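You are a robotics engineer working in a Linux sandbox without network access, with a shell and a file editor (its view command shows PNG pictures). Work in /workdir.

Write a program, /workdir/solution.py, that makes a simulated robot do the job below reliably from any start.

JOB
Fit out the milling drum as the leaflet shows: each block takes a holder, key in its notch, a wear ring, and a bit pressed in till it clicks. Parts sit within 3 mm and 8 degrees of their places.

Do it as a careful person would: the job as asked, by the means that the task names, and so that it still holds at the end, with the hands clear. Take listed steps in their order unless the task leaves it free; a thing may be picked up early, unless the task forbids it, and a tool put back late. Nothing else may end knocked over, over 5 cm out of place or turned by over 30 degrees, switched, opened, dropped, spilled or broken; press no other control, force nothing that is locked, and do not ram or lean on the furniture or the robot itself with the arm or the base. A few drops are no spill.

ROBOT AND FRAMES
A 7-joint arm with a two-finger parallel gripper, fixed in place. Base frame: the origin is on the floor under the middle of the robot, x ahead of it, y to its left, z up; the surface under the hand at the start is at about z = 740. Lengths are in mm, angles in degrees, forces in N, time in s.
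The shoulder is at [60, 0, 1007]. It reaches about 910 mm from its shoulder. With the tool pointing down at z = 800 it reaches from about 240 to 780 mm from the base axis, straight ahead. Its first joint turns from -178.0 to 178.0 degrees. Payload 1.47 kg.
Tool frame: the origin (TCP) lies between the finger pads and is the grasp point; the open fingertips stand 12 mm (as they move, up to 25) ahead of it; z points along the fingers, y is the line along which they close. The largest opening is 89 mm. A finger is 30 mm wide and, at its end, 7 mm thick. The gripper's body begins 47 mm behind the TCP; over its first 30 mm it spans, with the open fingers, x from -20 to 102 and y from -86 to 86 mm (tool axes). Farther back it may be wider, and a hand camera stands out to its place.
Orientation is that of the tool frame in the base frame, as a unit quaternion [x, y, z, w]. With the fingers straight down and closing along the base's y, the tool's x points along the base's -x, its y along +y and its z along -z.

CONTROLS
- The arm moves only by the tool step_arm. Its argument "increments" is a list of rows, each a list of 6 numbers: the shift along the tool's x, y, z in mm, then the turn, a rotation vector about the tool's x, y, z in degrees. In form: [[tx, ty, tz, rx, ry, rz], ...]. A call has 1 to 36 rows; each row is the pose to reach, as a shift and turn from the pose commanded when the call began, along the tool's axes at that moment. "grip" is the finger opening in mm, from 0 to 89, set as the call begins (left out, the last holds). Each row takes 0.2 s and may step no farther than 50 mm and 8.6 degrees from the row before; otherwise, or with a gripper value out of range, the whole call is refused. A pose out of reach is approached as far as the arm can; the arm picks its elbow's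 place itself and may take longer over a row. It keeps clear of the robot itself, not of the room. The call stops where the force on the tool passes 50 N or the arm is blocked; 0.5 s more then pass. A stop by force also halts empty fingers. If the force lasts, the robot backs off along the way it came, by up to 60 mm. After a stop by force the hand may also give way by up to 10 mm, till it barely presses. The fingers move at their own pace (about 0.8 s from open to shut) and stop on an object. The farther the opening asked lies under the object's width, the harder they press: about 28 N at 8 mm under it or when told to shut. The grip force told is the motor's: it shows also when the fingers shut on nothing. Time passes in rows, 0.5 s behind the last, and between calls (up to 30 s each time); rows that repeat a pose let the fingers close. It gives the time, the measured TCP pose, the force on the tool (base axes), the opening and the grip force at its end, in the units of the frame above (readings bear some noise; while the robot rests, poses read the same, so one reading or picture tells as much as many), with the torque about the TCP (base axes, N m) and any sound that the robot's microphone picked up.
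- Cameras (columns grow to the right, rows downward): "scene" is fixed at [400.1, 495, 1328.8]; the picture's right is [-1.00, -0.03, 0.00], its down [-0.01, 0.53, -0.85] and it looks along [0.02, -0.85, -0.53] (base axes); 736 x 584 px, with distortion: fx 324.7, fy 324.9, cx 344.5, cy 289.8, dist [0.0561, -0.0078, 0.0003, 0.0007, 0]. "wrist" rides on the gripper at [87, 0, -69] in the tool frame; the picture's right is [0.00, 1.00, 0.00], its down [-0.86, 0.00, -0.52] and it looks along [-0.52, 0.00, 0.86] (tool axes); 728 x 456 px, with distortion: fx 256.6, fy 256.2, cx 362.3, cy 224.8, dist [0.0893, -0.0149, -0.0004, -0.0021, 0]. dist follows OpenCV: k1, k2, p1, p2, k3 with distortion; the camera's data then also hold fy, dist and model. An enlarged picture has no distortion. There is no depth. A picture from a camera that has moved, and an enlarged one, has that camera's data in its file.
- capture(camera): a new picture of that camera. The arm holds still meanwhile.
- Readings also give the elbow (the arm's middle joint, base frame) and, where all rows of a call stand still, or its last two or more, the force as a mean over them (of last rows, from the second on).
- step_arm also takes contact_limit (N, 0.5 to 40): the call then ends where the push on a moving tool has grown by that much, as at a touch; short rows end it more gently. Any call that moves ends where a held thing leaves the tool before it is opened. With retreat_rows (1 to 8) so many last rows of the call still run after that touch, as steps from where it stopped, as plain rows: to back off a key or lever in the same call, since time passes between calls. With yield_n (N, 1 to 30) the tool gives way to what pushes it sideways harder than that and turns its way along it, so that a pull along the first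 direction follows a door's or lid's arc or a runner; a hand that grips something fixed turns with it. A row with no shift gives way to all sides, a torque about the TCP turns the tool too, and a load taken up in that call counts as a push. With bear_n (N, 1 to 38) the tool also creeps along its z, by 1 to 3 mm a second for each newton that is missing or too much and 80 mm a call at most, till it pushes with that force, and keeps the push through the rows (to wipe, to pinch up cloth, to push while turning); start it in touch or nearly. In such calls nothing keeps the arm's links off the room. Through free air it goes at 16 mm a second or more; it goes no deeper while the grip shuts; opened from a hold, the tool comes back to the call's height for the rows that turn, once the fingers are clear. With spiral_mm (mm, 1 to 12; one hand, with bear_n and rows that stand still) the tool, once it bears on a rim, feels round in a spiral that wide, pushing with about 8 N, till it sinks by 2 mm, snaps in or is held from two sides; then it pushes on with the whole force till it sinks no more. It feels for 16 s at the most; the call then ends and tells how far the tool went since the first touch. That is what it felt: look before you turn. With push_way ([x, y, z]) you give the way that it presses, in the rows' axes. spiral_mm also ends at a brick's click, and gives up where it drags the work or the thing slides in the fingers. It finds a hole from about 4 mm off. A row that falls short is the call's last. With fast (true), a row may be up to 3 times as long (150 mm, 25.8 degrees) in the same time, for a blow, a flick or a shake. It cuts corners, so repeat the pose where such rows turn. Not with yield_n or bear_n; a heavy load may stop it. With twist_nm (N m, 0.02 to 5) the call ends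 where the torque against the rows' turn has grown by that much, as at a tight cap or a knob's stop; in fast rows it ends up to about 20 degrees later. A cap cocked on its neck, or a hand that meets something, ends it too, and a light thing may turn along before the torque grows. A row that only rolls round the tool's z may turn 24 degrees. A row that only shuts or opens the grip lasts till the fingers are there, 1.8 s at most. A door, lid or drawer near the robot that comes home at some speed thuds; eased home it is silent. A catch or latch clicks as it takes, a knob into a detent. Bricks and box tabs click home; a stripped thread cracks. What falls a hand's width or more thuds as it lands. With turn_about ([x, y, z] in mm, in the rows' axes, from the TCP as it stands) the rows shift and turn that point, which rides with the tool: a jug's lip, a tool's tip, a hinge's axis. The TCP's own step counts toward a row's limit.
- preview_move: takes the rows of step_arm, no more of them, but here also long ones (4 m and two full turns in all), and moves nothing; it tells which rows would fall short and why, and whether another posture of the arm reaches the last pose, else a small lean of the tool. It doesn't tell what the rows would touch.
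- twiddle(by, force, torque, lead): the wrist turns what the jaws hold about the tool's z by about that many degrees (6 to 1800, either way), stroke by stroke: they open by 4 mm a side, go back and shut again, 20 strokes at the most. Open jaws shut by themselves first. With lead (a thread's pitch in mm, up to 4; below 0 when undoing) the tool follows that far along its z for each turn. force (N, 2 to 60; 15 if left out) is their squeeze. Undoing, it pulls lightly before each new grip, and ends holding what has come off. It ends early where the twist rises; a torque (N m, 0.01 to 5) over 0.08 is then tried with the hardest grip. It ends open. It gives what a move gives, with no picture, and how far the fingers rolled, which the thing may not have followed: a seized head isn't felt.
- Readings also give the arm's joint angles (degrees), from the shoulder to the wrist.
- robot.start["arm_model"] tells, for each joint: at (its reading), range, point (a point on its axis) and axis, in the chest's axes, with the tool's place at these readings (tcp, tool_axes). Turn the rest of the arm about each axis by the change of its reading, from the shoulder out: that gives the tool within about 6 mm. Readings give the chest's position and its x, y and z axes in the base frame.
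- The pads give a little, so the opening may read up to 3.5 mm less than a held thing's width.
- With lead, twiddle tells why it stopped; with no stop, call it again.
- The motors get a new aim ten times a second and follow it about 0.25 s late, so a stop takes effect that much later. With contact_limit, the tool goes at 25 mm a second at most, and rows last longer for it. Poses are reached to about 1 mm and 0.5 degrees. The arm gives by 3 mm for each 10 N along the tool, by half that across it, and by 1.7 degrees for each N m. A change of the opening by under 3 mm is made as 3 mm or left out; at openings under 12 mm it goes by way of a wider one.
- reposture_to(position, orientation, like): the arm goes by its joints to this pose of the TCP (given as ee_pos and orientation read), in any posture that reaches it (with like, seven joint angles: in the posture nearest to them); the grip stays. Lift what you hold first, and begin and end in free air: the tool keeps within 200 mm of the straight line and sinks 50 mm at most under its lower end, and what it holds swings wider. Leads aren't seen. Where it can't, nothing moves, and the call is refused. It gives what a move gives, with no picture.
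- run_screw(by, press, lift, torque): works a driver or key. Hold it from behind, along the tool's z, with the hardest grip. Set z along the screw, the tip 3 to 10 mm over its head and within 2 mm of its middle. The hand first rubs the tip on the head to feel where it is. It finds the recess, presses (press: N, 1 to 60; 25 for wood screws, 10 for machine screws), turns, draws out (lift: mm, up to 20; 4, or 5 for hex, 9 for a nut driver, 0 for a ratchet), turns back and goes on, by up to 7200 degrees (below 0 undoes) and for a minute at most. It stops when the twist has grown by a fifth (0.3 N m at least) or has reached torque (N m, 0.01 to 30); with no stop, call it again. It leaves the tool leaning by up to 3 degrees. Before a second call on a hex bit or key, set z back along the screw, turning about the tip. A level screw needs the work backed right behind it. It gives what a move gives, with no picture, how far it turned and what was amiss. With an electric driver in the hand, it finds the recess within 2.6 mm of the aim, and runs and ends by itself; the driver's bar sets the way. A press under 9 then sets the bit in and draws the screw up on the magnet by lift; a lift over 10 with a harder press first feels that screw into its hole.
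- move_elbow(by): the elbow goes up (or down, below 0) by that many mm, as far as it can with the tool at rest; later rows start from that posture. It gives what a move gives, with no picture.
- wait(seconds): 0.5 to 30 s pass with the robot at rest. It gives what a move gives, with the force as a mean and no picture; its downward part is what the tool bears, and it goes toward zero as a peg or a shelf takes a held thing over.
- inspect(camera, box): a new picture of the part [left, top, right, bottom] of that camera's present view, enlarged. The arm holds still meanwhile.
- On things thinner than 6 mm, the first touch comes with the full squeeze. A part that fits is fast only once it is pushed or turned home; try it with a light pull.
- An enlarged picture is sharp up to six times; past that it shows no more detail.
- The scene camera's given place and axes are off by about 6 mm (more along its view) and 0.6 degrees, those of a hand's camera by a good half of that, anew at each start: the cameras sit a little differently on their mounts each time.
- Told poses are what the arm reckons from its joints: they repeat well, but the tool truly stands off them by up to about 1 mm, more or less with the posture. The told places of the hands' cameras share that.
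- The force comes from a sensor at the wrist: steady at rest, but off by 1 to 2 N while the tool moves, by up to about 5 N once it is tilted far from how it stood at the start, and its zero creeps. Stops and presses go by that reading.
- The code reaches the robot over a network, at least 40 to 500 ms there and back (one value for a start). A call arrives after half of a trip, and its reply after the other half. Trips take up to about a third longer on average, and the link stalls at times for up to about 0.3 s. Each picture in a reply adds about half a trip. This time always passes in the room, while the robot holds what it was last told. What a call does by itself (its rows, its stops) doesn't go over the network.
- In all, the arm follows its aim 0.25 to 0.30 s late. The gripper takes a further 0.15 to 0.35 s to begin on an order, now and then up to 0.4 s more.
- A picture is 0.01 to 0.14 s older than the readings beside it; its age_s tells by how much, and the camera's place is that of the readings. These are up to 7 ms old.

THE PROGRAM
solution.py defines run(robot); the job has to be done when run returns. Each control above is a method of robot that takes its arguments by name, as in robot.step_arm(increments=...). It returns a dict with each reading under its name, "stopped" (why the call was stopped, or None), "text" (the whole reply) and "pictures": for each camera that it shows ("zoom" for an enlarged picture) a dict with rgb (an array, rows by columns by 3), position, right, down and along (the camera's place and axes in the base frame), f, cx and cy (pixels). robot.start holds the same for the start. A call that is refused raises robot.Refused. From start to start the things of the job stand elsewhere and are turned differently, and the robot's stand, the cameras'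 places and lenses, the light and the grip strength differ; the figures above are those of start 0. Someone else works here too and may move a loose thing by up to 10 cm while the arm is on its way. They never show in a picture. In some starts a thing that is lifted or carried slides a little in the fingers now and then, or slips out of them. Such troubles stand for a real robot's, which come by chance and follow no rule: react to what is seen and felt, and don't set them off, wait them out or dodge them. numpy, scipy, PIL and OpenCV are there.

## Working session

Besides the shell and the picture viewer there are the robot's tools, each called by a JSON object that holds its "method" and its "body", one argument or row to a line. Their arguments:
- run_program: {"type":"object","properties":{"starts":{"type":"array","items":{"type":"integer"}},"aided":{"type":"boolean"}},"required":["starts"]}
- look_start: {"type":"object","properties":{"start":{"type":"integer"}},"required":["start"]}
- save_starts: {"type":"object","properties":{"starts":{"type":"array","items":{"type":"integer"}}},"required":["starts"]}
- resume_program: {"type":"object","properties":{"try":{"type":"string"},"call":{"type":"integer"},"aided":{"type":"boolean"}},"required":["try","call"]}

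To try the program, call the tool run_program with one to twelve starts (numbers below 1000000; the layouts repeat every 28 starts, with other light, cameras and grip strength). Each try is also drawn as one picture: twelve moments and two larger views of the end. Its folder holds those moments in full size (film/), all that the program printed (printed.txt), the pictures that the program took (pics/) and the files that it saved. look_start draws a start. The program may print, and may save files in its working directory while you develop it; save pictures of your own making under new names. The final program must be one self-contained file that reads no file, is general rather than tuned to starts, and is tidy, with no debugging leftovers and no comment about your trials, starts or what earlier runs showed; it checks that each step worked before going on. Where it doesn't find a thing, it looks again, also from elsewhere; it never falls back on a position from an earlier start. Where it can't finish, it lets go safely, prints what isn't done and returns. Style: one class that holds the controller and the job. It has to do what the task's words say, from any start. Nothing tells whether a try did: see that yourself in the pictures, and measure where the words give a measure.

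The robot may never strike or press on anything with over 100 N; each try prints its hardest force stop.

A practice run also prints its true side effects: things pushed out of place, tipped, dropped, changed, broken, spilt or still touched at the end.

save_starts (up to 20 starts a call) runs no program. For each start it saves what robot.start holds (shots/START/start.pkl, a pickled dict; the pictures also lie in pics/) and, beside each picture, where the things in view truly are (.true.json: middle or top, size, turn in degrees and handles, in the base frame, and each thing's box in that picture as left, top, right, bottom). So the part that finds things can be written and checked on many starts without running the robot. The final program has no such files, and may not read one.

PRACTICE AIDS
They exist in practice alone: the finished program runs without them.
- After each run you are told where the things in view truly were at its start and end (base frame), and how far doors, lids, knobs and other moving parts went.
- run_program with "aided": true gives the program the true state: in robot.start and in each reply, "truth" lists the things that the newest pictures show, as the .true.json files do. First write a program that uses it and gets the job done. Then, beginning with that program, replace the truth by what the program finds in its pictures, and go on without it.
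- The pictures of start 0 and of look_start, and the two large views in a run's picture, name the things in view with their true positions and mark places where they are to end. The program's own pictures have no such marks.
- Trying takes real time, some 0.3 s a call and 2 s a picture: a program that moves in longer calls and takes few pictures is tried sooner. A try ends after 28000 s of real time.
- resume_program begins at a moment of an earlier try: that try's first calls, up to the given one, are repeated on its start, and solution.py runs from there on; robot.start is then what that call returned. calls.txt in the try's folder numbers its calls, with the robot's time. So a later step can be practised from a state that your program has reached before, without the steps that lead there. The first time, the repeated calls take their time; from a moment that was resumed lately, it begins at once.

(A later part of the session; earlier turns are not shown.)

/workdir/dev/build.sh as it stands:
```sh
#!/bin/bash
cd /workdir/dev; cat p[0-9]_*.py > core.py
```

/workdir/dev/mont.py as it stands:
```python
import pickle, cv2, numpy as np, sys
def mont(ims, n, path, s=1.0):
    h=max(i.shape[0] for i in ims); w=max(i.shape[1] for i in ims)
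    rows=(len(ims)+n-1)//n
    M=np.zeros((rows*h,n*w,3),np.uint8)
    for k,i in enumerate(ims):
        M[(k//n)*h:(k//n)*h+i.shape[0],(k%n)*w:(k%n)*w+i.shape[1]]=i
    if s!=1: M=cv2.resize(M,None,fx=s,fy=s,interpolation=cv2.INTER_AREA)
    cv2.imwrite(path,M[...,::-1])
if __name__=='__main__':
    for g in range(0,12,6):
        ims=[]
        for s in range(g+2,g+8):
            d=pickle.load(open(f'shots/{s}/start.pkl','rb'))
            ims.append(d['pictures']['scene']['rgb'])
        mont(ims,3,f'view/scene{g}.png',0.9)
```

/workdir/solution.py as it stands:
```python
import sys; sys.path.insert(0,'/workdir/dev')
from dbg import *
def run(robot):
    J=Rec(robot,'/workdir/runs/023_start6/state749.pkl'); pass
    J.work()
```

```bash
cd /workdir/dev; cat p4_move.py p2_arm.py
```

```text
    # ------------------------------------------------------------ getting about

    def obstacles(self, *ignored):
        """All that the hand has to keep clear of, but for the bench and the ignored things."""
        solids = [] if self.drum is None else placed(self.drum, DRUM + STORES)
        for thing in self.things:
            if thing is not self.held and not any(thing is other for other in ignored):
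                solids += placed(thing.pose, SHAPES[thing.kind] + SHAPES['key'] * thing.keyed)
        return solids

    def hand_points(self, opening, coarse=1.0):
        return np.vstack([skin(c, pitch * coarse) for c, pitch in hand_pieces(opening)])

    def moving_points(self):
        """Points on the hand and on what it holds, in the tool frame."""
        held = [] if self.held is None else [apply(self.held.in_hand, SURFACE[self.held.kind])]
        return np.vstack([self.hand_points(self.opening, 2)] + held)

    def room(self, poses, points, solids, most=30.0):
        """For each tool pose, how far these points of the tool stay from solids and bench."""
        world = apply(poses, points)
        return np.minimum(gap(world, solids, most), world[..., 2] - self.bench).min(-1)

    def raised(self, T, height, like):
        """The pose lifted to this height along a clear line, as upright a one as the arm and the
        things about allow, with its joints."""
        out = unit((T[:3, 3] - self.shoulder) * (1, 1, 0))
        asides = np.vstack([np.outer([0, -30, -60, -100, -150, 40, 80], out),
                            np.outer([-60, -25, 25, 60], np.cross(Z, out))])
        rise = max(0, height - T[2, 3])
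        steps = np.linspace(0, 1, int(rise / 15) + 5)
        lines = pose(np.multiply.outer(steps, asides + Z * rise)) @ T
        joints, strain = self.postures(np.concatenate(lines[[-1, len(lines) // 2]]), like)
        costs = strain.reshape(2, -1).max(0) + np.linalg.norm(asides, axis=1) / 100
        points, solids = self.moving_points(), self.obstacles()
        for k in np.argsort(costs):
            if np.isfinite(costs[k]) and costs[k] == costs.min():
                room = self.room(lines[:, k], points, solids, 10)
                costs[k] += (room[0] - room.min()) / 2 if room.min() > min(room[0], 4) - 2 else np.inf
        best = costs.argmin()
        return (lines[-1, best], joints[best]) if np.isfinite(costs[best]) else None

    def route(self, goal, like, floor):
        """The lowest clear way to the goal: the pose to rise to, and the joints to cross over to."""
        points, solids = self.moving_points(), self.obstacles()
        ends = self.room(np.array([self.tool, goal]), points, solids)
        lowest = max(floor, min(self.tool[2, 3], goal[2, 3]))
        if self.held is None and self.offset(goal) > 120:
            lowest = max(lowest, self.bench + 140)
        best = -np.inf, None
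        for height in np.arange(lowest, max(lowest, self.bench + 420) + 1, 30):
            up, down = self.raised(self.tool, height, self.joints), self.raised(goal, height, like)
            if up is None or down is None:
                continue
            count = int(np.abs(down[1] - up[1]).max() / 3) + 2
            path = self.forward(np.linspace(up[1], down[1], count))[0]
            near = np.linalg.norm(path[:, None, :3, 3] - [self.tool[:3, 3], goal[:3, 3]], axis=2)
            wanted = np.minimum(25, (np.minimum(ends, 25) - 3 + 0.12 * near).min(1))
            spare = (self.room(path, points, solids) - wanted).min()
            if spare > best[0]:
                best = spare, (up[0], down[1])
            if spare >= 0:
                break
        return best[1] if best[0] > -8 else None

    def swing(self, joints):
        """Turns the joints evenly to these angles, in hops so short that each goes straight."""
        count = int((np.abs(joints - self.joints) / [50, 35, 50, 50, 70, 60, 120]).max()) + 1
        hops = np.linspace(self.joints, joints, count + 1)[1:]
        for hop, T in zip(hops, self.forward(hops)[0]):
            try:
                stopped = self.read(self.robot.reposture_to(
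                    position=T[:3, 3].tolist(), like=hop.tolist(),
                    orientation=Rotation.from_matrix(T[:3, :3]).as_quat().tolist()))['stopped']
            except self.robot.Refused:
                stopped = self.follow(self.forward(np.linspace(self.joints, hop, 8)[1:])[0])
                stopped = stopped or (self.offset(T) > 10 and 'the arm is in its own way')
            if stopped:
                return stopped
        return None

    def travel(self, goal, floor=0.0, then=None):
        """Takes the hand to a pose in free air, in the posture that suits the pose after it."""
        then = goal if then is None else then
        way = self.route(goal, self.postures(then[None])[0][0], floor)
        stopped = 'no clear way'
        if way is not None:
            top, joints = way
            stopped = self.offset(top) > 3 and self.follow([top])
            stopped = stopped or self.swing(joints)
        for _ in range(2):
            if not stopped and self.offset(goal) > 3:
                stopped = self.follow([goal])
        if self.offset(goal) > 5:
            self.mishaps.append(then)
            self.note('short', inverse(goal) @ self.tool, self.joints.round())
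            raise Trouble(f"the arm didn't get where it was sent ({stopped or 'out of reach'})")

    # ------------------------------------------------------------ the first look round

    def aimed(self, target, distance, way, side):
        """The tool pose from which the wrist camera looks straight at the target."""
        T = frame((0, 0, 0), way, side)
        return pose(target - apply(T @ WRIST_CAMERA, Z * distance)) @ T

    def overhead(self, spot, half=250.0, height=490.0):
        """A picture of this patch of the bench from above it, or as near to that as the arm gets."""
        out = (spot - self.shoulder) * (1, 1, 0)
        distance, out = np.linalg.norm(out), unit(out)
        reach = np.clip(distance, 370, 700)
        eye = self.shoulder * (1, 1, 0) + out * reach + Z * (self.bench + height)
        lean = np.degrees(np.arctan2(distance - reach, height)) + 16
        self.travel(self.aimed(eye, 0, np.tan(np.radians(lean)) * out - Z, out),
                    eye[2] - 160)
        left = np.cross(Z, out)
        return self.photograph(spot * (1, 1, 0) + Z * self.bench
                               + half * np.array([out, -out, left, -left]))

    def find_drum(self):
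        """Finds the drum, and calibrates the wrist camera on the faces of its blocks."""
        match, guess = self.spot_drum([self.view(self.robot.start['pictures']['scene'], False)])
        spots = [guess[:3, 3]] if match > 0.05 else []
        spots += [self.shoulder + 520 * level(heading(self.tool[:3, 3] - self.shoulder) + a)
                  for a in (0, -40, 40, -80, 80)]
        for spot in spots:
            views = [self.overhead(spot)]
            match, guess = self.spot_drum(views)
            if match < 0.2:
                continue
            starts = [guess @ pose((x, y, 0), Z * yaw)
                      for x, y, yaw in product((-10, 0, 10), (-10, 0, 10), (-4, 0, 4))]
            T, mark = self.best_fit(starts, self.drum_edges, views, (10, 7, 5, 4, 3),
                                    [0, 0, 0.05, 1e4, 1e4, 0])
            if mark > 0.55:
                self.drum = T
                break
        else:
            raise Trouble("didn't find the drum")
        faces = apply(self.drum, np.vstack([moved(T, BLOCK_FACE)[:, :3] for T in BLOCKS]))
        middle, axes = faces.mean(0), self.drum[:3, :3]
        for way, side in (((0.6, 0, -1), X), ((0.2, 0.15, -1), Y), ((0, 0, -1), X),
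                          ((0.2, -0.15, -1), -Y)):
            poses = np.array([self.aimed(middle, distance, axes @ way, axes @ side)
                              for distance in range(300, 460, 20)])
            usable = np.isfinite(self.postures(poses)[1]) & (poses[:, 2, 3] > self.bench + 315)
            if usable.any():
                self.travel(poses[usable.argmax()], self.bench + 315)
                views.append(self.photograph(middle + 1.1 * (faces - middle)))
        self.calibrate(views, faces)
        self.bench = self.drum[2, 3]
        return views

    def calibrate(self, views, faces):
        """Solves for the camera's mount and the drum's pose from several pictures of it."""
        local = apply(inverse(self.drum), faces[::10])
        seen = []
        for view in views:
            starts = [pose(view.camera[:3, :2] @ shift) @ self.drum
                      for shift in product((-12, -6, 0, 6, 12), repeat=2)]
            T, mark = self.best_fit(starts, self.drum_edges, [view], (6, 4, 3, 2, 1.5),
                                    [0, 0, 0.05, 300, 300, 30])
            if mark > 0.55:
                seen.append((view, apply(inverse(view.camera) @ T, local)))
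        if len(seen) < 3:
            raise Trouble("couldn't make out the drum's blocks")

        def unpack(x):
            return pose(x[:3], x[3:6]), self.drum @ pose(x[6:9], Z * x[9])

        def misses(x):
            mount, drum = unpack(x)
            return np.concatenate([x[:6] * [0.2, 0.2, 0.2, 2, 2, 2]] + [
                (apply(view.told @ mount, points) - apply(drum, local)).ravel()
                for view, points in seen])

        self.mount, self.drum = unpack(least_squares(misses, np.zeros(10)).x)
        for view in views:
            view.camera = view.told @ self.mount
        self.drum = self.fit(self.drum, self.drum_edges, [view for view, _ in seen],
                             (3, 2, 1.5, 1, 1), [0, 0, 0, 1e4, 1e4, 0], calibrate=True)

    def survey(self, near=None):
        """Pictures of the bench or a patch of it, so close that each spot shows in several."""
        if near is None:
            spots = [(x, way * y, 0) for x, way in ((-70, 1), (170, -1)) for y in range(-460, 461, 230)]
            half, height = 250, 490
        else:
            x, y, _ = apply(inverse(self.drum), near)
            spots = [(np.clip(x + a, -130, 260), y + b, 0)
                     for a, b in ((-90, -110), (90, -110), (90, 110), (-90, 110))]
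            half, height = 230, 440
        views = []
        for spot in apply(self.drum, spots):
            with suppress(Trouble):
                views.append(self.overhead(spot, half, height))
        if not views:
            raise Trouble("couldn't get a look at the bench")
        return views

    def close_look(self, spot, count=3, half=65.0, facing=None):
        """Pictures of what lies about this spot, from near by and from different sides, or from
        the side that a given direction faces."""
        out = unit((spot - self.shoulder) * (1, 1, 0))
        solids = self.obstacles()
        poses, costs = [], []
        for tilt, bearing, distance, dip in product((15, 35, 55), range(0, 360, 45),
                                                    (200, 270, 350), (0, 22)):
            way = level(heading(out) + bearing) * np.tan(np.radians(tilt)) - Z
            camera = frame(spot - distance * unit(way), way, np.cross(out, Z)) @ spin(X, -dip)
            poses.append(camera @ inverse(WRIST_CAMERA))
            costs.append(distance / 100 + abs(tilt - 30) / 30)
        poses = np.array(poses)
        ways = apply(poses, WRIST_CAMERA[:3, 3:].T)[:, 0] - spot
        costs = np.array(costs) + self.postures(poses)[1] + np.maximum(0, poses[:, 2, 2] + 0.6) * 5
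        costs[self.room(poses, self.hand_points(self.opening, 2), solids) < 22] = np.inf
        beyond = [s for s in solids if gap(spot[None], [s])[0] > 12]
        costs[first_hit(spot, unit(ways), beyond) < np.linalg.norm(ways, axis=1)] += 3
        if facing is not None:
            costs += angle(ways, facing) / 12
        views, misses = [], 0
        while len(views) < count and np.isfinite(costs.min()):
            best = costs.argmin()
            costs += 5 * np.maximum(0, 1 - angle(ways, ways[best]) / 55)
            costs[best] = np.inf
            try:
                self.travel(poses[best])
            except Trouble:
                misses += 1
                if misses > 2:
                    raise
                continue
            views.append(self.photograph(spot + half * np.vstack([np.eye(3), -np.eye(3)])))
        return views


class Trouble(Exception):
    """A step didn't work out."""


class Lost(Trouble):
    """A step didn't work out, and a part has to be looked for again."""

    def __init__(self, why, thing):
        super().__init__(why)
        self.thing = thing


class DrumFitter:
    """The controller and the job."""

    def __init__(self, robot):
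        self.robot = robot
        self.held = None                # the part in the fingers
        self.sounds = []
        self.read(robot.start)
        self.chest = pose(robot.start['chest position'])
        self.chest[:3, :3] = np.transpose(robot.start['chest axes'])
        self.arm = {key: np.array(value, float) for key, value in robot.start['arm_model'].items()}
        self.shoulder = apply(self.chest, self.arm['point'][1])
        self.lens = robot.start['pictures']['wrist']
        self.mount = np.eye(4)          # the wrist camera's true pose in its told pose
        self.wood = None                # the bench's colour in the wrist camera
        self.bench = BENCH_HEIGHT
        self.drum = None
        self.things = []
        self.mishaps = []               # tool poses at which something went wrong
        self.setbacks = {kind: np.zeros(len(BLOCKS)) for kind in PARTS}
        self.sound_up_to = None         # the last stage after which the drum was looked over

    # ------------------------------------------------------------ the arm

    def read(self, reply):
        self.reply = reply
        self.tool = pose(reply['ee_pos'],
                         Rotation.from_quat(reply['orientation']).as_rotvec(degrees=True))
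        self.joints = np.array(reply['joint angles'], float)
        self.opening = reply['gripper_width']
        self.sounds.append(str(reply.get('heard', '')))
        if self.held is not None and (self.opening < 6 or 'left the tool' in str(reply.get('stopped'))):
            thing, self.held = self.held, None
            thing.pose = self.tool @ thing.in_hand
            raise Lost(f'the {thing.kind} slipped out of the fingers', thing)
        return reply

    def forward(self, joints):
        """For a stack of joint angles: the tool's poses, and the joints' points and axes."""
        arm = self.arm
        T = np.tile(self.chest, (len(joints), 1, 1))
        points, axes = [], []
        for point, axis, turned in zip(arm['point'], unit(arm['axis']), (joints - arm['at']).T):
            points.append(T[:, :3, :3] @ point + T[:, :3, 3])
            axes.append(T[:, :3, :3] @ axis)
            step = spin(axis, turned)
            step[:, :3, 3] = point - step[:, :3, :3] @ point
            T = T @ step
        tool = frame(arm['tcp'], arm['tool_axes'][2], arm['tool_axes'][0])
        return T @ tool, np.stack(points, 1), np.stack(axes, 1)

    def solve(self, poses, q, swivel):
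        """Joint angles near q for a stack of poses, with the elbow swung so many mm to the left,
        and the strain of each: 0 if easy, more near the arm's limits, infinite if out of reach."""
        left = unit(np.cross(Z, poses[:, :3, 3] - 247 * poses[:, :3, 2] - self.shoulder))
        for _ in range(20):
            T, points, axes = self.forward(q)
            aside = swivel - ((points[:, 3] - self.shoulder) * left).sum(1)
            miss = np.c_[poses[:, :3, 3] - T[:, :3, 3], 4 * turn_of(poses @ inverse(T)), 0.1 * aside]
            swing = np.radians(np.cross(axes, points[:, 3:4] - points)) @ left[..., None]
            swing[:, 3:] = 0
            J = np.concatenate([np.radians(np.cross(axes, T[:, None, :3, 3] - points)), 4 * axes,
                                0.1 * swing], 2)
            step = (J @ np.linalg.solve(J.transpose(0, 2, 1) @ J + 0.03 * np.eye(7),
                                        miss[..., None]))[..., 0]
            q = q + step * np.minimum(1, 25 / (np.abs(step).max(1, keepdims=True) + 1e-9))
            q[:, 3] = np.clip(q[:, 3], 26, 179)
        q = wrap(q)
        strain = (np.maximum(0, 55 - q[:, 3]) / 25 + np.maximum(0, q[:, 3] - 145) / 20
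                  + np.maximum(0, 25 - q[:, 5]) / 25 + np.maximum(0, q[:, 5] - 130) / 30
                  + np.maximum(0, np.abs(q[:, 4]) - 90) / 50
                  + np.maximum(0, np.abs(q[:, 6]) - 120) / 60 + np.abs(swivel) / 90
                  + np.maximum(0, np.abs(q[:, 1]) - 15) * (q[:, 3] > 140) / 20)
        low, high = self.arm['range'].T
        fine = ((np.linalg.norm(miss[:, :6], axis=1) < 1)
                & (q > low + 6).all(1) & (q < high - 6).all(1))
        return q, np.where(fine, strain, np.inf)

    def postures(self, poses, like=None):
        """The easiest joint angles for a stack of poses (or those near `like`), and their strain."""
        if like is not None:
            q = np.broadcast_to(like, (len(poses), 7))
            T, points, _ = self.forward(q)
            left = unit(np.cross(Z, T[:, :3, 3] - 247 * T[:, :3, 2] - self.shoulder))
            return self.solve(poses, q, ((points[:, 3] - self.shoulder) * left).sum(1))
        wrist = poses[:, :3, 3] - 247 * poses[:, :3, 2] - self.shoulder
        joints, strain = np.zeros((len(poses), 7)), np.full(len(poses), np.inf)
        todo = np.arange(len(poses))
        for swivel, seed in POSTURES:
            q = np.tile(np.array(seed, float), (len(todo), 1))
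            q[:, 0] += heading(wrist[todo])
            twist = inverse(self.forward(q)[0]) @ poses[todo]
            q[:, 6] = np.degrees(np.arctan2(twist[:, 1, 0] - twist[:, 0, 1],
                                            twist[:, 0, 0] + twist[:, 1, 1]))
            q, cost = self.solve(poses[todo], q, swivel)
            better = (cost < strain[todo]) | (swivel == 0)
            joints[todo[better]], strain[todo[better]] = q[better], cost[better]
            todo = np.flatnonzero((strain > 1.2) & (np.linalg.norm(wrist, axis=1) < 380))
            if not len(todo):
                break
        return joints, strain

    def follow(self, poses, pace=45.0, **options):
        """Moves the tool through these poses; returns why it was stopped, or None."""
        path, last = [], self.tool
        for T in poses:
            shift, turn = T[:3, 3] - last[:3, 3], turn_of(inverse(last) @ T)
            count = int(max(np.linalg.norm(shift) / pace, np.linalg.norm(turn) / 7.5)) + 1
            path += [pose(shift * t) @ last @ pose(turn=turn * t)
                     for t in np.arange(1, count + 1) / count]
            last = T
        start = self.tool
        for k in range(0, len(path), 36):
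            steps = inverse(start) @ np.array(path[k:k + 36])
            rows = np.hstack([steps[:, :3, 3], turn_of(steps)])
            if self.read(self.robot.step_arm(increments=rows.tolist(), **options))['stopped']:
                return self.reply['stopped']
            start = path[k:k + 36][-1]
        return None

    def offset(self, T):
        """How far the tool is from this pose, with a degree counted as 2 mm."""
        miss = inverse(self.tool) @ T
        return max(np.linalg.norm(miss[:3, 3]), 2 * np.linalg.norm(turn_of(miss)))

        self.read(self.robot.step_arm(increments=[[0.0] * 6], grip=float(np.clip(opening, 0, 89))))
```

```bash
cd /workdir/dev; cat p3_cam.py; cat ed.py off.py
```

```text
    # ------------------------------------------------------------ pictures

    def view(self, picture, on_hand=True):
        """A picture with its camera, and with the hand as it stood when it was taken."""
        told = frame(picture['position'], picture['along'], picture['right'])
        lab = cv2.cvtColor(picture['rgb'].astype(np.float32) / 255, cv2.COLOR_RGB2Lab)
        return SimpleNamespace(
            rgb=picture['rgb'], lab=cv2.GaussianBlur(lab, (0, 0), 0.8) * np.float32([1, 1.3, 1.3]),
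            told=told, camera=told @ self.mount if on_hand else told, lens=picture,
            tool=self.tool, maps=None,
            hand=placed(self.tool, [solid(c) for c, _ in hand_pieces(self.opening)[:IN_VIEW]]))

    @staticmethod
    def pixels(camera, lens, points):
        """Where points show in a picture; far outside it if they are out of the lens's field."""
        p = (points - camera[:3, 3]) @ camera[:3, :3]
        depth = np.maximum(p[..., 2], 1e-3)
        x, y = p[..., 0] / depth, p[..., 1] / depth
        r2 = x * x + y * y
        if 'dist' in lens:
            k1, k2, p1, p2, k3 = lens['dist']
            gain = 1 + r2 * (k1 + r2 * (k2 + r2 * k3))
            x, y = (x * gain + 2 * p1 * x * y + p2 * (r2 + 2 * x * x),
                    y * gain + 2 * p2 * x * y + p1 * (r2 + 2 * y * y))
        out = np.stack([lens['cx'] + lens['f'] * x, lens['cy'] + lens.get('fy', lens['f']) * y], -1)
        out[r2 > 4] = -1000
        return out.astype(np.float32)

    def sample(self, view, image, points, outside=np.nan):
        """The image's values where the points show."""
        at = self.pixels(view.camera, view.lens, points).reshape(-1, 2)
        count = len(at)
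        at = np.pad(at, ((0, -count % 512), (0, 0))).reshape(-1, 512, 2)
        values = cv2.remap(image, at, None, cv2.INTER_LINEAR, borderValue=(outside,) * 4)
        return values.reshape(-1, *image.shape[2:])[:count].reshape(
            points.shape[:-1] + image.shape[2:])

    @staticmethod
    def in_sight(view, points, solids, shrink=0.5):
        """Which of the points no solid hides."""
        eye = view.camera[:3, 3]
        return first_hit(eye, unit(points - eye), solids, shrink) > np.linalg.norm(
            points - eye, axis=1)

    def photograph(self, points):
        """An enlarged wrist picture that holds these points."""
        at = self.pixels(self.tool @ WRIST_CAMERA @ self.mount, self.lens, points)
        size = np.array(self.lens['rgb'].shape[1::-1])
        low, high = np.clip(at.min(0), 0, size), np.clip(at.max(0), 0, size)
        half = size / 2 * np.clip(((high - low) / size).max(), 1 / 6, 1)
        middle = np.clip((low + high) / 2, half, size - half)
        area = np.r_[middle - half, middle + half].round().astype(int).tolist()
        return self.view(self.robot.inspect(camera='wrist', box=area)['pictures']['zoom'])

    # ------------------------------------------------------------ fitting models to edges

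    def seek(self, view, edges, reach):
        """Looks across each model edge for the picture's edge, up to `reach` mm to either side.

        Returns the directions looked along, how far off the edges lie, and how clear they are.
        """
        points, tangents = edges[:, :3], edges[:, 3:]
        rays = points - view.camera[:3, 3]
        across = unit(np.cross(rays, tangents))
        pixel = np.median(rays @ view.camera[:3, 2]) / view.lens['f']
        reach = max(reach, 2 * pixel)
        count = int(np.clip(reach / (0.6 * pixel), 4, 24))
        step = reach / count
        offsets = np.arange(-count - 2, count + 3) * step
        probes = (points[:, None, None] + offsets[:, None, None] * across[:, None, None]
                  + np.array([-1, 0, 1])[:, None] * max(0.7, 1.5 * pixel) * tangents[:, None, None])
        colour = self.sample(view, view.lab, probes).mean(2)
        change = np.linalg.norm(colour[:, 2:] - colour[:, :-2], axis=2) / min(1, step / pixel)
        inside = np.isfinite(change[:, count + 1])
        change = np.nan_to_num(change)
        before, here, after = change[:, :-2], change[:, 1:-1], change[:, 2:]
        offsets = offsets[2:-2]
        merit = (np.sqrt(here) * ((here > before) & (here >= after))
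                 * np.exp(-1.2 * (offsets / reach) ** 2))
        best = np.arange(len(edges)), merit.argmax(1)
        bend = np.minimum(before[best] - 2 * here[best] + after[best], -1e-6)
        shift = offsets[best[1]] + step * np.clip((before[best] - after[best]) / (2 * bend), -1, 1)
        clear = soft(here[best], 3.5, 2.5) * (merit[best] > 0)
        return SimpleNamespace(points=points[inside], across=across[inside], shift=shift[inside],
                               clear=clear[inside], inside=inside, pixel=pixel, reach=reach)

    @staticmethod
    def robust_step(J, shift, clear, scale, stiffness, pull):
        """The parameter change that best explains the shifts, with little heed to stray ones."""
        change = np.zeros(J.shape[1])
        for widen in (3, 2, 1.4, 1, 1):
            weight = clear / (1 + ((shift - J @ change) / (scale * widen)) ** 2) ** 2
            change = np.linalg.solve((J.T * weight) @ J + np.diag(stiffness + 1e-2),
                                     (J.T * weight) @ shift + stiffness * pull)
        return change

    def fit(self, T, model, views, reaches, stiffness=0.0, anchor=None, calibrate=False):
        """Refines a pose till the edges that model(T, view) gives lie on the pictures' edges.

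        `stiffness` ties the pose to the anchor pose (at first, to itself), in its own axes.
        With `calibrate`, the wrist camera's mount is refined too.
        """
        anchor = T if anchor is None else anchor
        stiffness = np.broadcast_to(stiffness, 6)
        if calibrate:
            stiffness = np.r_[stiffness, 0.05, 0.05, 0.05, 4, 4, 4]
        for reach in reaches:
            rows, found = [], []
            for view in views:
                edges = model(T, view)
                if len(edges):
                    e = self.seek(view, edges, reach)
                    rows.append(np.hstack([
                        sign * np.hstack([e.across @ F[:3, :3], np.radians(
                            np.cross(e.points - F[:3, 3], e.across)) @ F[:3, :3]])
                        for sign, F in [(1, T), (-1, view.camera)][:1 + calibrate]]))
                    found.append(np.c_[e.shift, e.clear, np.full(len(e.shift), e.reach / 3)])
            if not rows:
                break
            pull = np.concatenate([np.r_[D[:3, 3], turn_of(D)] for D in [
                inverse(T) @ anchor, inverse(self.mount)][:1 + calibrate]])
            change = self.robust_step(np.vstack(rows), *np.vstack(found).T, stiffness, pull)
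            T = T @ pose(change[:3], change[3:6])
            if calibrate:
                self.mount = self.mount @ pose(change[6:9], change[9:])
                for view in views:
                    view.camera = view.told @ self.mount
        return T

    def agreement(self, T, model, views, slack=0.7):
        """The share of a model's visible edges that the pictures bear out."""
        marks = [np.zeros(8)]
        for view in views:
            edges = model(T, view)
            if len(edges):
                e = self.seek(view, edges, 2 * slack)
                marks.append(e.clear * np.exp(-0.5 * (e.shift / max(slack, 0.7 * e.pixel)) ** 2))
        return np.concatenate(marks).mean()

    def best_fit(self, starts, model, views, reaches, stiffness=0.0):
        """The best of the fits from several starting poses, with its agreement."""
        rough = [self.fit(T, model, views, reaches[:2], stiffness) for T in starts]
        rough.sort(key=lambda T: -self.agreement(T, model, views, reaches[1] / 4))
        fits = [self.fit(T, model, views, reaches[1:], stiffness) for T in rough[:4]]
        marks = [self.agreement(T, model, views) for T in fits]
        return fits[np.argmax(marks)], max(marks)

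    # ------------------------------------------------------------ finding the drum

    def drum_edges(self, T, view):
        edges = moved(T, np.vstack([moved(block, BLOCK_FACE) for block in BLOCKS]))
        return edges[self.in_sight(view, edges[:, :3], view.hand + placed(T, DRUM), 1.0)]

    def spot_drum(self, views):
        """The drum's rough pose from its row of yellow blocks, and how well that matches."""
        pitch = 5.0
        axis = np.arange(-1000, 1000, pitch)
        plane = np.stack([*np.meshgrid(axis, axis), np.full((len(axis),) * 2, self.bench + 100)], -1)
        layers = []
        for view in views:
            r, g, b = np.moveaxis(np.log(view.rgb.astype(np.float32) + 8), -1, 0)
            yellow = soft(g - b, 0.8, 0.15) * soft(r - g, 0.55, -0.1) * soft(g, 4.0, 0.2)
            layers.append(self.sample(view, yellow, plane))
        seen = np.isfinite(layers)
        yellow = (np.nansum(layers, 0) / np.maximum(seen.sum(0), 1)).astype(np.float32)
        yellow[np.abs(np.linalg.norm(plane[..., :2], axis=-1) - 600) > 400] = 0
        local = plane[160:241, 160:241] * (1, 1, 0)
        best = 0, None
        for yaw in range(0, 360, 4):
            back = apply(spin(Z, -yaw), local)
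            template = sum((np.abs(back - apply(T, (0, 0, -25)) * (1, 1, 0)) < (40, 30, 1)).all(-1)
                           for T in BLOCKS).astype(np.float32)
            template = template / template.sum() - 1.5 / template.size
            match = cv2.filter2D(yellow, -1, template)
            match[angle(plane * (1, 1, 0), level(yaw)) > 60] = 0
            at = np.unravel_index(match.argmax(), match.shape)
            if match[at] > best[0]:
                best = match[at], pose(plane[at] - 100 * Z, Z * yaw)
        return best
def sub(f,a,b):
    s=open(f).read(); assert s.count(a)>=1,(f,a); open(f,'w').write(s.replace(a,b,1))
def between(f,a,b,new):
    s=open(f).read(); i=s.index(a); j=s.index(b,i); open(f,'w').write(s[:i]+new+s[j:])
import pickle, json, sys, time, glob
sys.path.insert(0,'/workdir/dev')
from core import *
from mont import mont
np.set_printoptions(suppress=True,precision=2,linewidth=170)
class Fake:
    class Refused(Exception): pass
    def __init__(s,n): s.start=pickle.load(open(f'/workdir/shots/{n%28}/start.pkl','rb'))
def truth(n):
    T={}
    for c in ['scene','wrist']:
        for t in json.load(open(f'/workdir/shots/{n%28}/pics/000_{c}.true.json'))['things']:
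            T[(t['name'],tuple(t['centre']))]=t
    return list(T.values())
def dots(J,v,P,im=None,col=(255,0,255),r=10):
    im=v.rgb.copy() if im is None else im
    for u in J.pixels(v.camera,v.lens,P[:,:3]):
        if abs(u).max()<2000: cv2.circle(im,(int(u[0]*16),int(u[1]*16)),r,col,-1,cv2.LINE_AA,4)
    return im
def loadview(J,path):
    d=pickle.load(open(path,'rb')); pic=dict(d['pic'],rgb=cv2.imdecode(d['png'],1))
    J.tool=d['tool']; J.opening=d['opening']; v=J.view(pic,d['on_hand']); v.d=d; return v
def survey(n):
    D=[d for d in sorted(glob.glob(f'/workdir/runs/01[0-3]_start{n}')) if len(glob.glob(d+'/v*.pkl'))>8][-1]
    F=sorted(glob.glob(D+'/v*.pkl')); J=DrumFitter(Fake(n)); d=pickle.load(open(F[-1],'rb')); J.mount=d['mount']; J.drum=d['drum']; J.bench=J.drum[2,3]
    vs=[loadview(J,f) for f in F[1:]]
    J.raw=[v for v in vs if 'dist' in v.lens]; vs=[v for v in vs if 'dist' not in v.lens]
    J.calib=vs[:-5]; J.row=vs[-5:]; return J
def mosaic(J,views,s=1.0,z=10,xr=(480,-260),yr=(640,-640)):
    B,A=np.meshgrid(np.arange(*yr,-s),np.arange(*xr,-s)); P=apply(J.drum,np.stack([A,B,0*A+z],-1).reshape(-1,3)).reshape(*A.shape,3)
    out=np.zeros(A.shape+(3,)); best=np.full(A.shape,1e9)
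    for v in views:
        c=J.sample(v,v.rgb.astype('f4'),P); d=np.linalg.norm(P-v.camera[:3,3],axis=-1)+(500 if 'dist' in v.lens else 0)
        m=np.isfinite(c[...,0])&(d<best); out[m]=c[m]; best[m]=d[m]
    return out.astype('u1')
def record(n):
    D=[d for d in sorted(glob.glob(f'/workdir/runs/*_start{n}')) if glob.glob(d+'/rec.pkl')][-1]
    rec=pickle.load(open(D+'/rec.pkl','rb')); J=DrumFitter(Fake(n)); f=lambda k:f'{D}/v{k:03d}.pkl'
    d=pickle.load(open(f(rec['row'][-1]),'rb')); J.mount=d['mount']; J.drum=d['drum']; J.bench=J.drum[2,3]
    J.calib=[loadview(J,f(k)) for k in rec['calib']]; J.row=[loadview(J,f(k)) for k in rec['row']]
    J.close=[(T,[loadview(J,f(k)) for k in ks]) for T,ks in rec['close']]; J.raw=[]
    return J
def scene(n):
    import os
    J=record(n); f=f'/workdir/dev/cache/{n}.pkl'
    if os.path.exists(f): J.things=pickle.load(open(f,'rb'))
    else:
        J.find_things(J.row+J.calib[1:]); os.makedirs('/workdir/dev/cache',exist_ok=True); pickle.dump(J.things,open(f,'wb'))
    return J
def state(run,call):
    n=int(run.split('start')[1]); J=DrumFitter(Fake(n)); J.__dict__.update(pickle.load(open(f'/workdir/runs/{run}/state{call:03d}.pkl','rb'))); return J
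```

```bash
cd /workdir/dev; cat s.py vv.py t18.py; ls ../runs | tail -30; grep -h "check" ../runs/02[0-3]_*/printed.txt | awk '{print}' | head -20; grep -c "slipped" ../runs/02[0-4]_*/printed.txt
```

```text
"""anomaly summary: s.py RUN [start ...]"""
import sys,glob,re
import numpy as np
def nums(x): return [float(v) for v in re.findall(r'-?\d+\.?\d*',x)]
for d in sorted(glob.glob(f'/workdir/runs/{sys.argv[1]}_start*'),key=lambda d:int(d.split('start')[1])):
    if sys.argv[2:] and d.split('start')[1] not in sys.argv[2:]: continue
    print('#',d.split('/')[-1]); plan=plan0=''; st=''
    for l in open(d+'/log.txt'):
        l=re.sub(r'\[ +','[',re.sub(r' +',' ',l.rstrip())); w=l.split('] ',1)[-1]; n=nums(w); bad=False
        if l.startswith('=='): st=l.split()[2]; continue
        k=w.split()[0]
        if k=='plan': plan=plan0=l; bad=not w.startswith('plan fit') or float(re.search(r'cost (\S+)',w)[1])>7
        elif k=='try': bad=False
        elif k=='found': bad=any(n)
        elif k=='refit': bad=n[0]<0.45 or abs(np.array(n[1:4])).max()>3
        elif k=='key': bad=len(n)==2 and (n[0]<15 or n[1]>10)
        elif k=='down': bad='None' not in w
        elif k=='grip': bad=abs(n[0]-n[1])>1.5
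        elif k=='lift': bad='None' not in w or np.hypot(n[1],n[2])>4
        elif w.startswith('in hand'): bad=n[0]<0.6 or abs(np.array(n[1:])).max()>3
        elif k=='seat': bad=abs(np.array(n[1:])).max()>1.5
        elif k=='in': bad=not(-3<n[2]<1.2 or 'bit' in plan0 and n[2]<22)
        elif k=='push': bad='True' not in w
        elif k=='heard': bad=w!='heard snap'
        elif k=='press': bad='snap' not in w
        elif k=='check': bad=n[1]<0.6 or abs(np.array(n[2:5])).max()>2.7
        elif k=='lowered': bad=abs(n[2])>5 or 'None' in w
        else: bad=True
        if bad:
            if plan and plan!=l: print('   (',st,plan[:110],')')
            print(l[:150]); plan=''
"""vv.py RUNDIR ncol scale n... : montage of recorded views"""
import sys,pickle,cv2,os
sys.path.insert(0,'/workdir/dev')
from mont import mont
D=sys.argv[1]; D=D if D.startswith('/') else '/workdir/runs/'+D; ims=[]
for n in sys.argv[4:]:
    n=int(n); f=f'{D}/show{n:03d}.png'
    im=cv2.imread(f)[...,::-1].copy() if os.path.exists(f) else cv2.imdecode(pickle.load(open(f'{D}/v{n:03d}.pkl','rb'))['png'],1)
    s=float(sys.argv[3]); im=cv2.resize(im,None,fx=s,fy=s,interpolation=cv2.INTER_AREA); cv2.putText(im,str(n),(5,22),0,0.7,(255,0,255),2); ims.append(im)
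mont(ims,int(sys.argv[2]),'/workdir/view/a.png')
"""draw the model of nearest thing in views: t18.py RUN kind n..."""
from off import *
run=sys.argv[1]; kind=sys.argv[2]; n=int(run.split('start')[1]); J=DrumFitter(Fake(n)); ims=[]
for k in sys.argv[3:]:
    d=pickle.load(open(f'/workdir/runs/{run}/v{int(k):03d}.pkl','rb')); J.mount=d['mount']; J.drum=d['drum']; J.bench=J.drum[2,3]; J.things=d['things']
    v=loadview(J,f'/workdir/runs/{run}/v{int(k):03d}.pkl')
    c=np.array(v.rgb.shape[1::-1])/2
    t=min([t for t in J.things if t.kind==kind],key=lambda t:np.linalg.norm(J.pixels(v.camera,v.lens,J.middle(t)[None])[0]-c))
    m=J.model(kind,J.middle(t),t,keyed=t.keyed); E=m(t.pose,v); e=J.seek(v,E,1.4)
    print(k,len(E),J.agreement(t.pose,m,[v]),e.pixel,v.rgb.shape,np.linalg.norm(v.camera[:3,3]-J.middle(t)).round(), v.rgb.mean())
    im=dots(J,v,e.points[e.clear>0.5],col=(0,255,0),r=16); im=dots(J,v,e.points[e.clear<=0.5],im,r=16); ims.append(im)
mont(ims,2,'/workdir/view/a.png')
013_start20
013_start27
013_start3
013_start5
013_start9
014_start11
015_start11
016_start0
017_start0
018_start0
019_start0
020_start0
020_start11
021_start18
021_start20
021_start27
021_start9
022_start18
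022_start20
022_start27
022_start3
023_start1
023_start2
023_start31
023_start4
023_start46
023_start55
023_start6
023_start7
024_start6
../runs/020_start0/printed.txt:0
../runs/020_start11/printed.txt:0
../runs/021_start18/printed.txt:0
../runs/021_start20/printed.txt:1
../runs/021_start27/printed.txt:0
../runs/021_start9/printed.txt:0
../runs/022_start18/printed.txt:0
../runs/022_start20/printed.txt:1
../runs/022_start27/printed.txt:0
../runs/022_start3/printed.txt:0
../runs/023_start1/printed.txt:0
../runs/023_start2/printed.txt:1
../runs/023_start31/printed.txt:0
../runs/023_start4/printed.txt:1
../runs/023_start46/printed.txt:0
../runs/023_start55/printed.txt:0
../runs/023_start6/printed.txt:4
../runs/023_start7/printed.txt:0
../runs/024_start6/printed.txt:0
```

```bash
cd /workdir/dev; cat dbg.py mk.py; grep -h "check" ../runs/02[0-3]_*/printed.txt | python3 -c "
import sys,re,numpy as np
R={}
for l in sys.stdin:
    m=re.search(r'check (\w+) (\d) ([\d.]+) \[(.*?)\] ([\d.]+)',l)
    if m: R.setdefault(m[1],[]).append([float(m[3]),*map(float,m[4].split()),float(m[5])])
for k,v in R.items():
    v=np.array(v); print(k,len(v)); print(np.percentile(v,[0,5,50,95,100],axis=0).round(2))
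"
```

```text
import sys, pickle, time, os, copy
sys.path.insert(0,'/workdir/dev')
from core import *
np.set_printoptions(suppress=True,precision=2,linewidth=170)
class Count:
    def __init__(s,r,n=0): s.r=r; s.start=r.start; s.Refused=r.Refused; s.n=n
    def __getattr__(s,k):
        f=getattr(s.r,k)
        def g(**a):
            s.n+=1; return f(**a)
        return g
def fmt(x):
    if isinstance(x,np.ndarray) and x.shape==(4,4): return f'{x[:3,3].round(1)}{turn_of(x).round(1)}'
    if isinstance(x,(float,np.floating)): return f'{x:.2f}'
    if isinstance(x,SimpleNamespace):
        d=-x.grip[2,:3]; t=x.thing
        return f"{x.act} {t.kind} at {t.pose[:3,3].round()} tilt {angle(t.pose[:3,2],Z):.0f} cost {x.cost:.1f} pitch {np.degrees(np.arctan2(d[0],d[2])):.0f} "+(f"w{x.width:.0f} goal {x.goal[:3,3].round()} {x.goal[2,2]:.1f}" if x.act!='shove' else f"{(x.way*x.length).round()}")
    return str(x)[:60]
class Rec(DrumFitter):
    nview=0; quiet=('try',)
    def __init__(s,robot,state=None):
        if state is None: super().__init__(Count(robot))
        else:
            s.__dict__.update(pickle.load(open(state,'rb'))); s.robot=Count(robot,s.calls); s.read(robot.start)
    def checkpoint(s,tag=''):
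        s.calls=s.robot.n; d={k:v for k,v in s.__dict__.items() if k not in('robot','reply')}
        pickle.dump(d,open(f'state{s.calls:03d}.pkl','wb')); s.log(f'== state {s.calls} {tag} t={s.reply["t"]:.0f}')
    def note(s,*a):
        s.log(f'[{s.robot.n} v{s.nview}]',*map(fmt,a))
    def log(s,*a):
        with open('log.txt','a') as f: print(*a,file=f)
    def recover(s,t):
        s.log(f'[{s.robot.n} v{s.nview}] !!!',t); super().recover(t)
    def read(s,r):
        if r.get('heard') and hasattr(s,'drum'): s.log(f'[{s.robot.n}] heard',r['heard'])
        if r.get('stopped') and 'as much as was asked' not in r['stopped']: s.log(f'[{s.robot.n}] STOP',r['stopped'][:110])
        return super().read(r)
    def show(s,v,P):
        im=getattr(v,'drawn',None)
        if im is None: im=v.drawn=v.rgb.copy()
        for u in s.pixels(v.camera,v.lens,P[:,:3]):
            if abs(u).max()<2000: cv2.circle(im,(int(u[0]*16),int(u[1]*16)),16,(255,0,255),-1,cv2.LINE_AA,4)
        cv2.imwrite(f'show{v.n:03d}.png',im[...,::-1])
    def view(s,picture,on_hand=True):
        v=super().view(picture,on_hand)
        s.nview+=1; v.n=s.nview
        ok,buf=cv2.imencode('.png',picture['rgb'])
        pickle.dump(dict(pic={k:x for k,x in picture.items() if k!='rgb'},png=buf,tool=s.tool,opening=s.opening,mount=s.mount,drum=s.drum,on_hand=on_hand,
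            things=[SimpleNamespace(**{k:x for k,x in vars(t).items() if k!='views'}) for t in s.things],held=[t is s.held for t in s.things]),open(f'v{s.nview:03d}.pkl','wb'))
        return v
    def take_stock(s):
        if s.drum is None: super().take_stock()
    def route(s,goal,like,floor):
        way=super().route(goal,like,floor)
        if way is None: pickle.dump((goal,like,floor,{k:v for k,v in s.__dict__.items() if k not in('robot','reply')}),open(f'noway{s.robot.n:03d}.pkl','wb'))
        return way
"""mk.py dev|final : writes /workdir/solution.py (final = core.py without the hooks)"""
import sys,re,os
os.system('/workdir/dev/build.sh')
if sys.argv[1]=='dev':
    open('/workdir/solution.py','w').write("import sys; sys.path.insert(0,'/workdir/dev')\nfrom dbg import *\ndef run(robot):\n    Rec(robot).work()\n")
else:
    s=open('/workdir/dev/core.py').read()
    s=re.sub(r"    def (note|show|checkpoint)\(self, \*a\):\n        pass\n\n?","",s)
    s=re.sub(r"^ *self\.(note|show|checkpoint)\(.*\)\n","",s,flags=re.M)
    s=s.rstrip()+"\n\n\ndef run(robot):\n    DrumFitter(robot).work()\n"
    s=re.sub(r"\n\n\n(    #|    def )",r"\n\n\1",s)
    open(sys.argv[2] if sys.argv[2:] else '/workdir/solution.py','w').write(s)
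```

```bash
cd /workdir/dev; grep -h "check" ../runs/02[0-3]_*/log.txt | python3 -c "
import sys,re,numpy as np
R={}
for l in sys.stdin:
    m=re.search(r'check (\w+) (\d) ([\d.]+) \[(.*?)\] ([\d.]+)',l)
    if m: R.setdefault(m[1],[]).append([float(m[3]),*map(float,m[4].split()),float(m[5])])
for k,v in R.items():
    v=np.array(v); print(k,len(v)); print(np.percentile(v,[0,5,50,95,100],axis=0).round(2))
"; grep -h -B3 "slipped" ../runs/02[0-3]_*/log.txt | cut -c1-130; grep -n "v2[1-9][0-9]\]" ../runs/024_start6/log.txt | grep -v " try " | cut -c1-120 | head -40
```

```text
holder 79
[[ 2.2000e-01 -9.0000e-01 -5.5000e+00 -3.2000e+00  5.0000e-02]
 [ 7.0000e-01 -4.2000e-01 -5.1000e-01 -7.0000e-01  1.3000e-01]
 [ 7.6000e-01  6.0000e-01  0.0000e+00 -2.0000e-01  3.3000e-01]
 [ 8.0000e-01  1.1000e+00  5.0000e-01  2.1000e-01  5.9000e-01]
 [ 8.3000e-01  2.6000e+00  6.0000e-01  5.0000e-01  1.4606e+02]]
ring 67
[[ 0.68 -0.6  -4.8  -4.3   0.05]
 [ 0.76 -0.2  -0.37 -0.77  0.13]
 [ 0.82  0.8   0.1  -0.3   0.4 ]
 [ 0.85  1.4   0.7   0.1   0.86]
 [ 0.86  5.1   1.2   0.3  39.55]]
bit 65
[[ 2.1000e-01 -5.2000e+00 -4.8000e+00 -1.1000e+00  0.0000e+00]
 [ 7.1000e-01 -1.8000e-01 -7.8000e-01 -6.8000e-01  3.0000e-02]
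 [ 7.5000e-01  5.0000e-01  0.0000e+00 -2.0000e-01  4.7000e-01]
 [ 7.8000e-01  1.7800e+00  4.8000e-01  9.2000e-01  1.0500e+00]
 [ 8.0000e-01  4.7000e+00  9.0000e-01  1.0100e+01  1.7788e+02]]
[53 v21] lift 43.90 [-0.3, 0.4, -6.2] None
[56] heard thud
[56] STOP the held thing left the tool; the commanded pose is now the measured one
[56 v21] !!! the holder slipped out of the fingers
--
[117 v35] lift 43.90 [0.1, 0.2, -6.1] None
[119] heard thud
[119] STOP the held thing left the tool; the commanded pose is now the measured one
[119 v35] !!! the holder slipped out of the fingers
--
[319 v76] down [-0.2  0.1  0.2][-0.1  0.1  0.2] None
[320 v76] grip 37.80 38.00 [0.0, -0.3, -0.3]
[321] STOP stopped in row 6: the held thing left the tool; the commanded pose is now the measured one
[321 v76] !!! the bit slipped out of the fingers
--
[208 v52] down [0.  0.1 0.1][-0.4  0.2 -0.4] None
[209 v52] grip 43.90 44.00 [-0.2, 0.3, 0.5]
[210] STOP stopped in row 5: the held thing left the tool; the commanded pose is now the measured one
[210 v52] !!! the ring slipped out of the fingers
--
[336 v89] lift 43.70 [-0.3, -0.1, 0.0] None
[338] heard thud
[338] STOP the held thing left the tool; the commanded pose is now the measured one
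[338 v89] !!! the ring slipped out of the fingers
--
[468 v122] down [-0.7 -0.1 -0.7][ 0.1  0.3 -0.1] None
[469 v122] grip 37.20 38.00 [0.2, 0.1, 1.3]
[470] STOP stopped in row 6: the held thing left the tool; the commanded pose is now the measured one
[470 v122] !!! the bit slipped out of the fingers
--
[621 v152] lift 37.70 [0.2, 0.2, -2.0] None
[622] heard thud
[622] STOP stopped in row 6: the held thing left the tool; the commanded pose is now the measured one
[622 v152] !!! the bit slipped out of the fingers
50:[870 v211] found [0, 0, 0]
52:[878 v213] refit bit 0.81 [0.2 1.6 0.2][0.3 0.2 0. ]
54:[878 v213] plan fit bit at [542. 459. 760.] tilt 89 cost 2.2 pitch 75 w38 goal [194. 506. 883.] 0.8
55:[883 v214] refit bit 0.80 [ 0.4 -0.3 -0.3][0.1 0.  0. ]
56:[884 v214] down [ 0.4  0.6 -0.4][-0.2  0.2  0.1] None
57:[885 v214] grip 37.70 38.00 [-0.4, -0.1, 1.9]
58:[886 v214] lift 37.70 [-0.3, 0.1, -1.5] None
59:[890 v215] in hand 0.85 [1.5 1.  0.1][ 0.2 -0.5 -0. ]
60:[890 v215] seat 0.13 [-0.  0. -0.][ 0. -0. -0.]
61:[892 v215] in [ 1.1 -1.2 23.9][-0.4 -0.4  0. ] [1.3, 0.3, -4.5]
62:[893 v215] push [ 0.3 -2.6  4.2][-2.1  0.4  0.6] 2.90 [-5.5, -7.6, 9.1] False
63:[896 v216] refit bit 0.74 [0.  0.  0.6][ 0.3 -0.2 -0. ]
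66:[902 v216] press -1.56 ['snap'] [-4.2, -6.4, 10.1] [ 1.4 -1.5  1.6][-0.1 -0.   0.1]
68:[913 v218] check bit 3 0.77 [ 0.8 -0.2 -1.9] 0.48
69:[913 v218] check bit 2 0.25 [-1.6  0.5 -1.4] 0.34
70:[913 v218] !!! the bit isn't in its seat
75:[944 v232] found [0, 0, 0]
77:[952 v234] check bit 3 0.77 [ 0.9  0.1 -1.7] 0.64
78:[952 v234] check ring 2 0.82 [0.8 0.5 0.1] 0.50
79:[962 v236] check bit 1 0.25 [ 0.6 -0.9  4.3] 0.31
80:[962 v236] !!! the bit isn't in its seat
87:[994 v250] found [0, 0, 1]
89:[1002 v252] check bit 3 0.76 [ 0.6  0.  -1.7] 0.50
90:[1002 v252] check ring 2 0.82 [ 0.8  0.3 -0.2] 0.72
91:[1011 v254] check ring 1 0.79 [ 0.4  0.6 -0.4] 0.50
92:[1011 v254] check bit 0 0.26 [-0.3  0.   5.2] 0.12
93:[1011 v254] !!! the bit isn't in its seat
99:[1042 v268] found [0, 0, 2]
101:[1050 v270] check bit 3 0.76 [ 0.9 -0.1 -1.9] 0.51
102:[1050 v270] check ring 2 0.83 [ 1.   0.3 -0.4] 0.49
103:[1057 v272] check ring 1 0.79 [ 0.5  0.4 -0.4] 0.77
104:[1057 v272] check ring 0 0.75 [  0.2   0.8 -11. ] 4.14
105:[1066 v274] refit bit 0.81 [ 0.9 -1.3 -0.4][-0.2  0.2 -0. ]
107:[1066 v274] plan fit bit at [651. -31. 760.] tilt 89 cost 1.9 pitch 75 w38 goal [440. 413. 856.] 1.0
108:[1071 v275] refit bit 0.76 [-0.4  0.1  0.5][-0.1 -0.2  0. ]
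109:[1072 v275] down [0.5 0.2 0.2][-0.  -0.1  0.1] None
110:[1073 v275] grip 37.70 38.00 [-0.8, -0.1, 2.3]
111:[1074 v275] lift 37.70 [-0.8, 0.1, -1.2] None
112:[1078 v276] in hand 0.82 [1.3 0.8 0.9][ 0.2 -0.3 -0. ]
113:[1078 v276] seat 0.42 [ 0.1 -0.1  0.1][-0.  0.  0.]
```

```bash
cd /workdir/dev; python3 vv.py 024_start6 2 0.8 283 284 285 286; grep -n "v2[7-9][0-9]\]" ../runs/024_start6/log.txt | grep -v " try " | cut -c1-120 | tail -22
```

```text
101:[1050 v270] check bit 3 0.76 [ 0.9 -0.1 -1.9] 0.51
102:[1050 v270] check ring 2 0.83 [ 1.   0.3 -0.4] 0.49
103:[1057 v272] check ring 1 0.79 [ 0.5  0.4 -0.4] 0.77
104:[1057 v272] check ring 0 0.75 [  0.2   0.8 -11. ] 4.14
105:[1066 v274] refit bit 0.81 [ 0.9 -1.3 -0.4][-0.2  0.2 -0. ]
107:[1066 v274] plan fit bit at [651. -31. 760.] tilt 89 cost 1.9 pitch 75 w38 goal [440. 413. 856.] 1.0
108:[1071 v275] refit bit 0.76 [-0.4  0.1  0.5][-0.1 -0.2  0. ]
109:[1072 v275] down [0.5 0.2 0.2][-0.  -0.1  0.1] None
110:[1073 v275] grip 37.70 38.00 [-0.8, -0.1, 2.3]
111:[1074 v275] lift 37.70 [-0.8, 0.1, -1.2] None
112:[1078 v276] in hand 0.82 [1.3 0.8 0.9][ 0.2 -0.3 -0. ]
113:[1078 v276] seat 0.42 [ 0.1 -0.1  0.1][-0.  0.  0.]
114:[1080 v276] in [-1.6  0.2 24.7][-0.   0.7 -0.1] [-1.5, -1.0, -4.4]
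115:[1081 v276] push [-0.4  0.2  6.6][1.2 0.1 0.4] 3.58 [-7.4, -5.4, 12.2] False
116:[1084 v277] refit bit 0.73 [-0.1  0.1 -0.7][-0. -0.  0.]
119:[1090 v277] press -0.51 ['snap'] [-2.8, -2.0, 10.6] [0.3 0.1 0.5][-0.2 -1.  -0.4]
122:[1112 v287] found [0, 0, 2]
123:[1112 v287] !!! had to look for a bit
126:[1132 v297] found [0, 0, 2]
127:[1132 v297] !!! had to look for a bit
```

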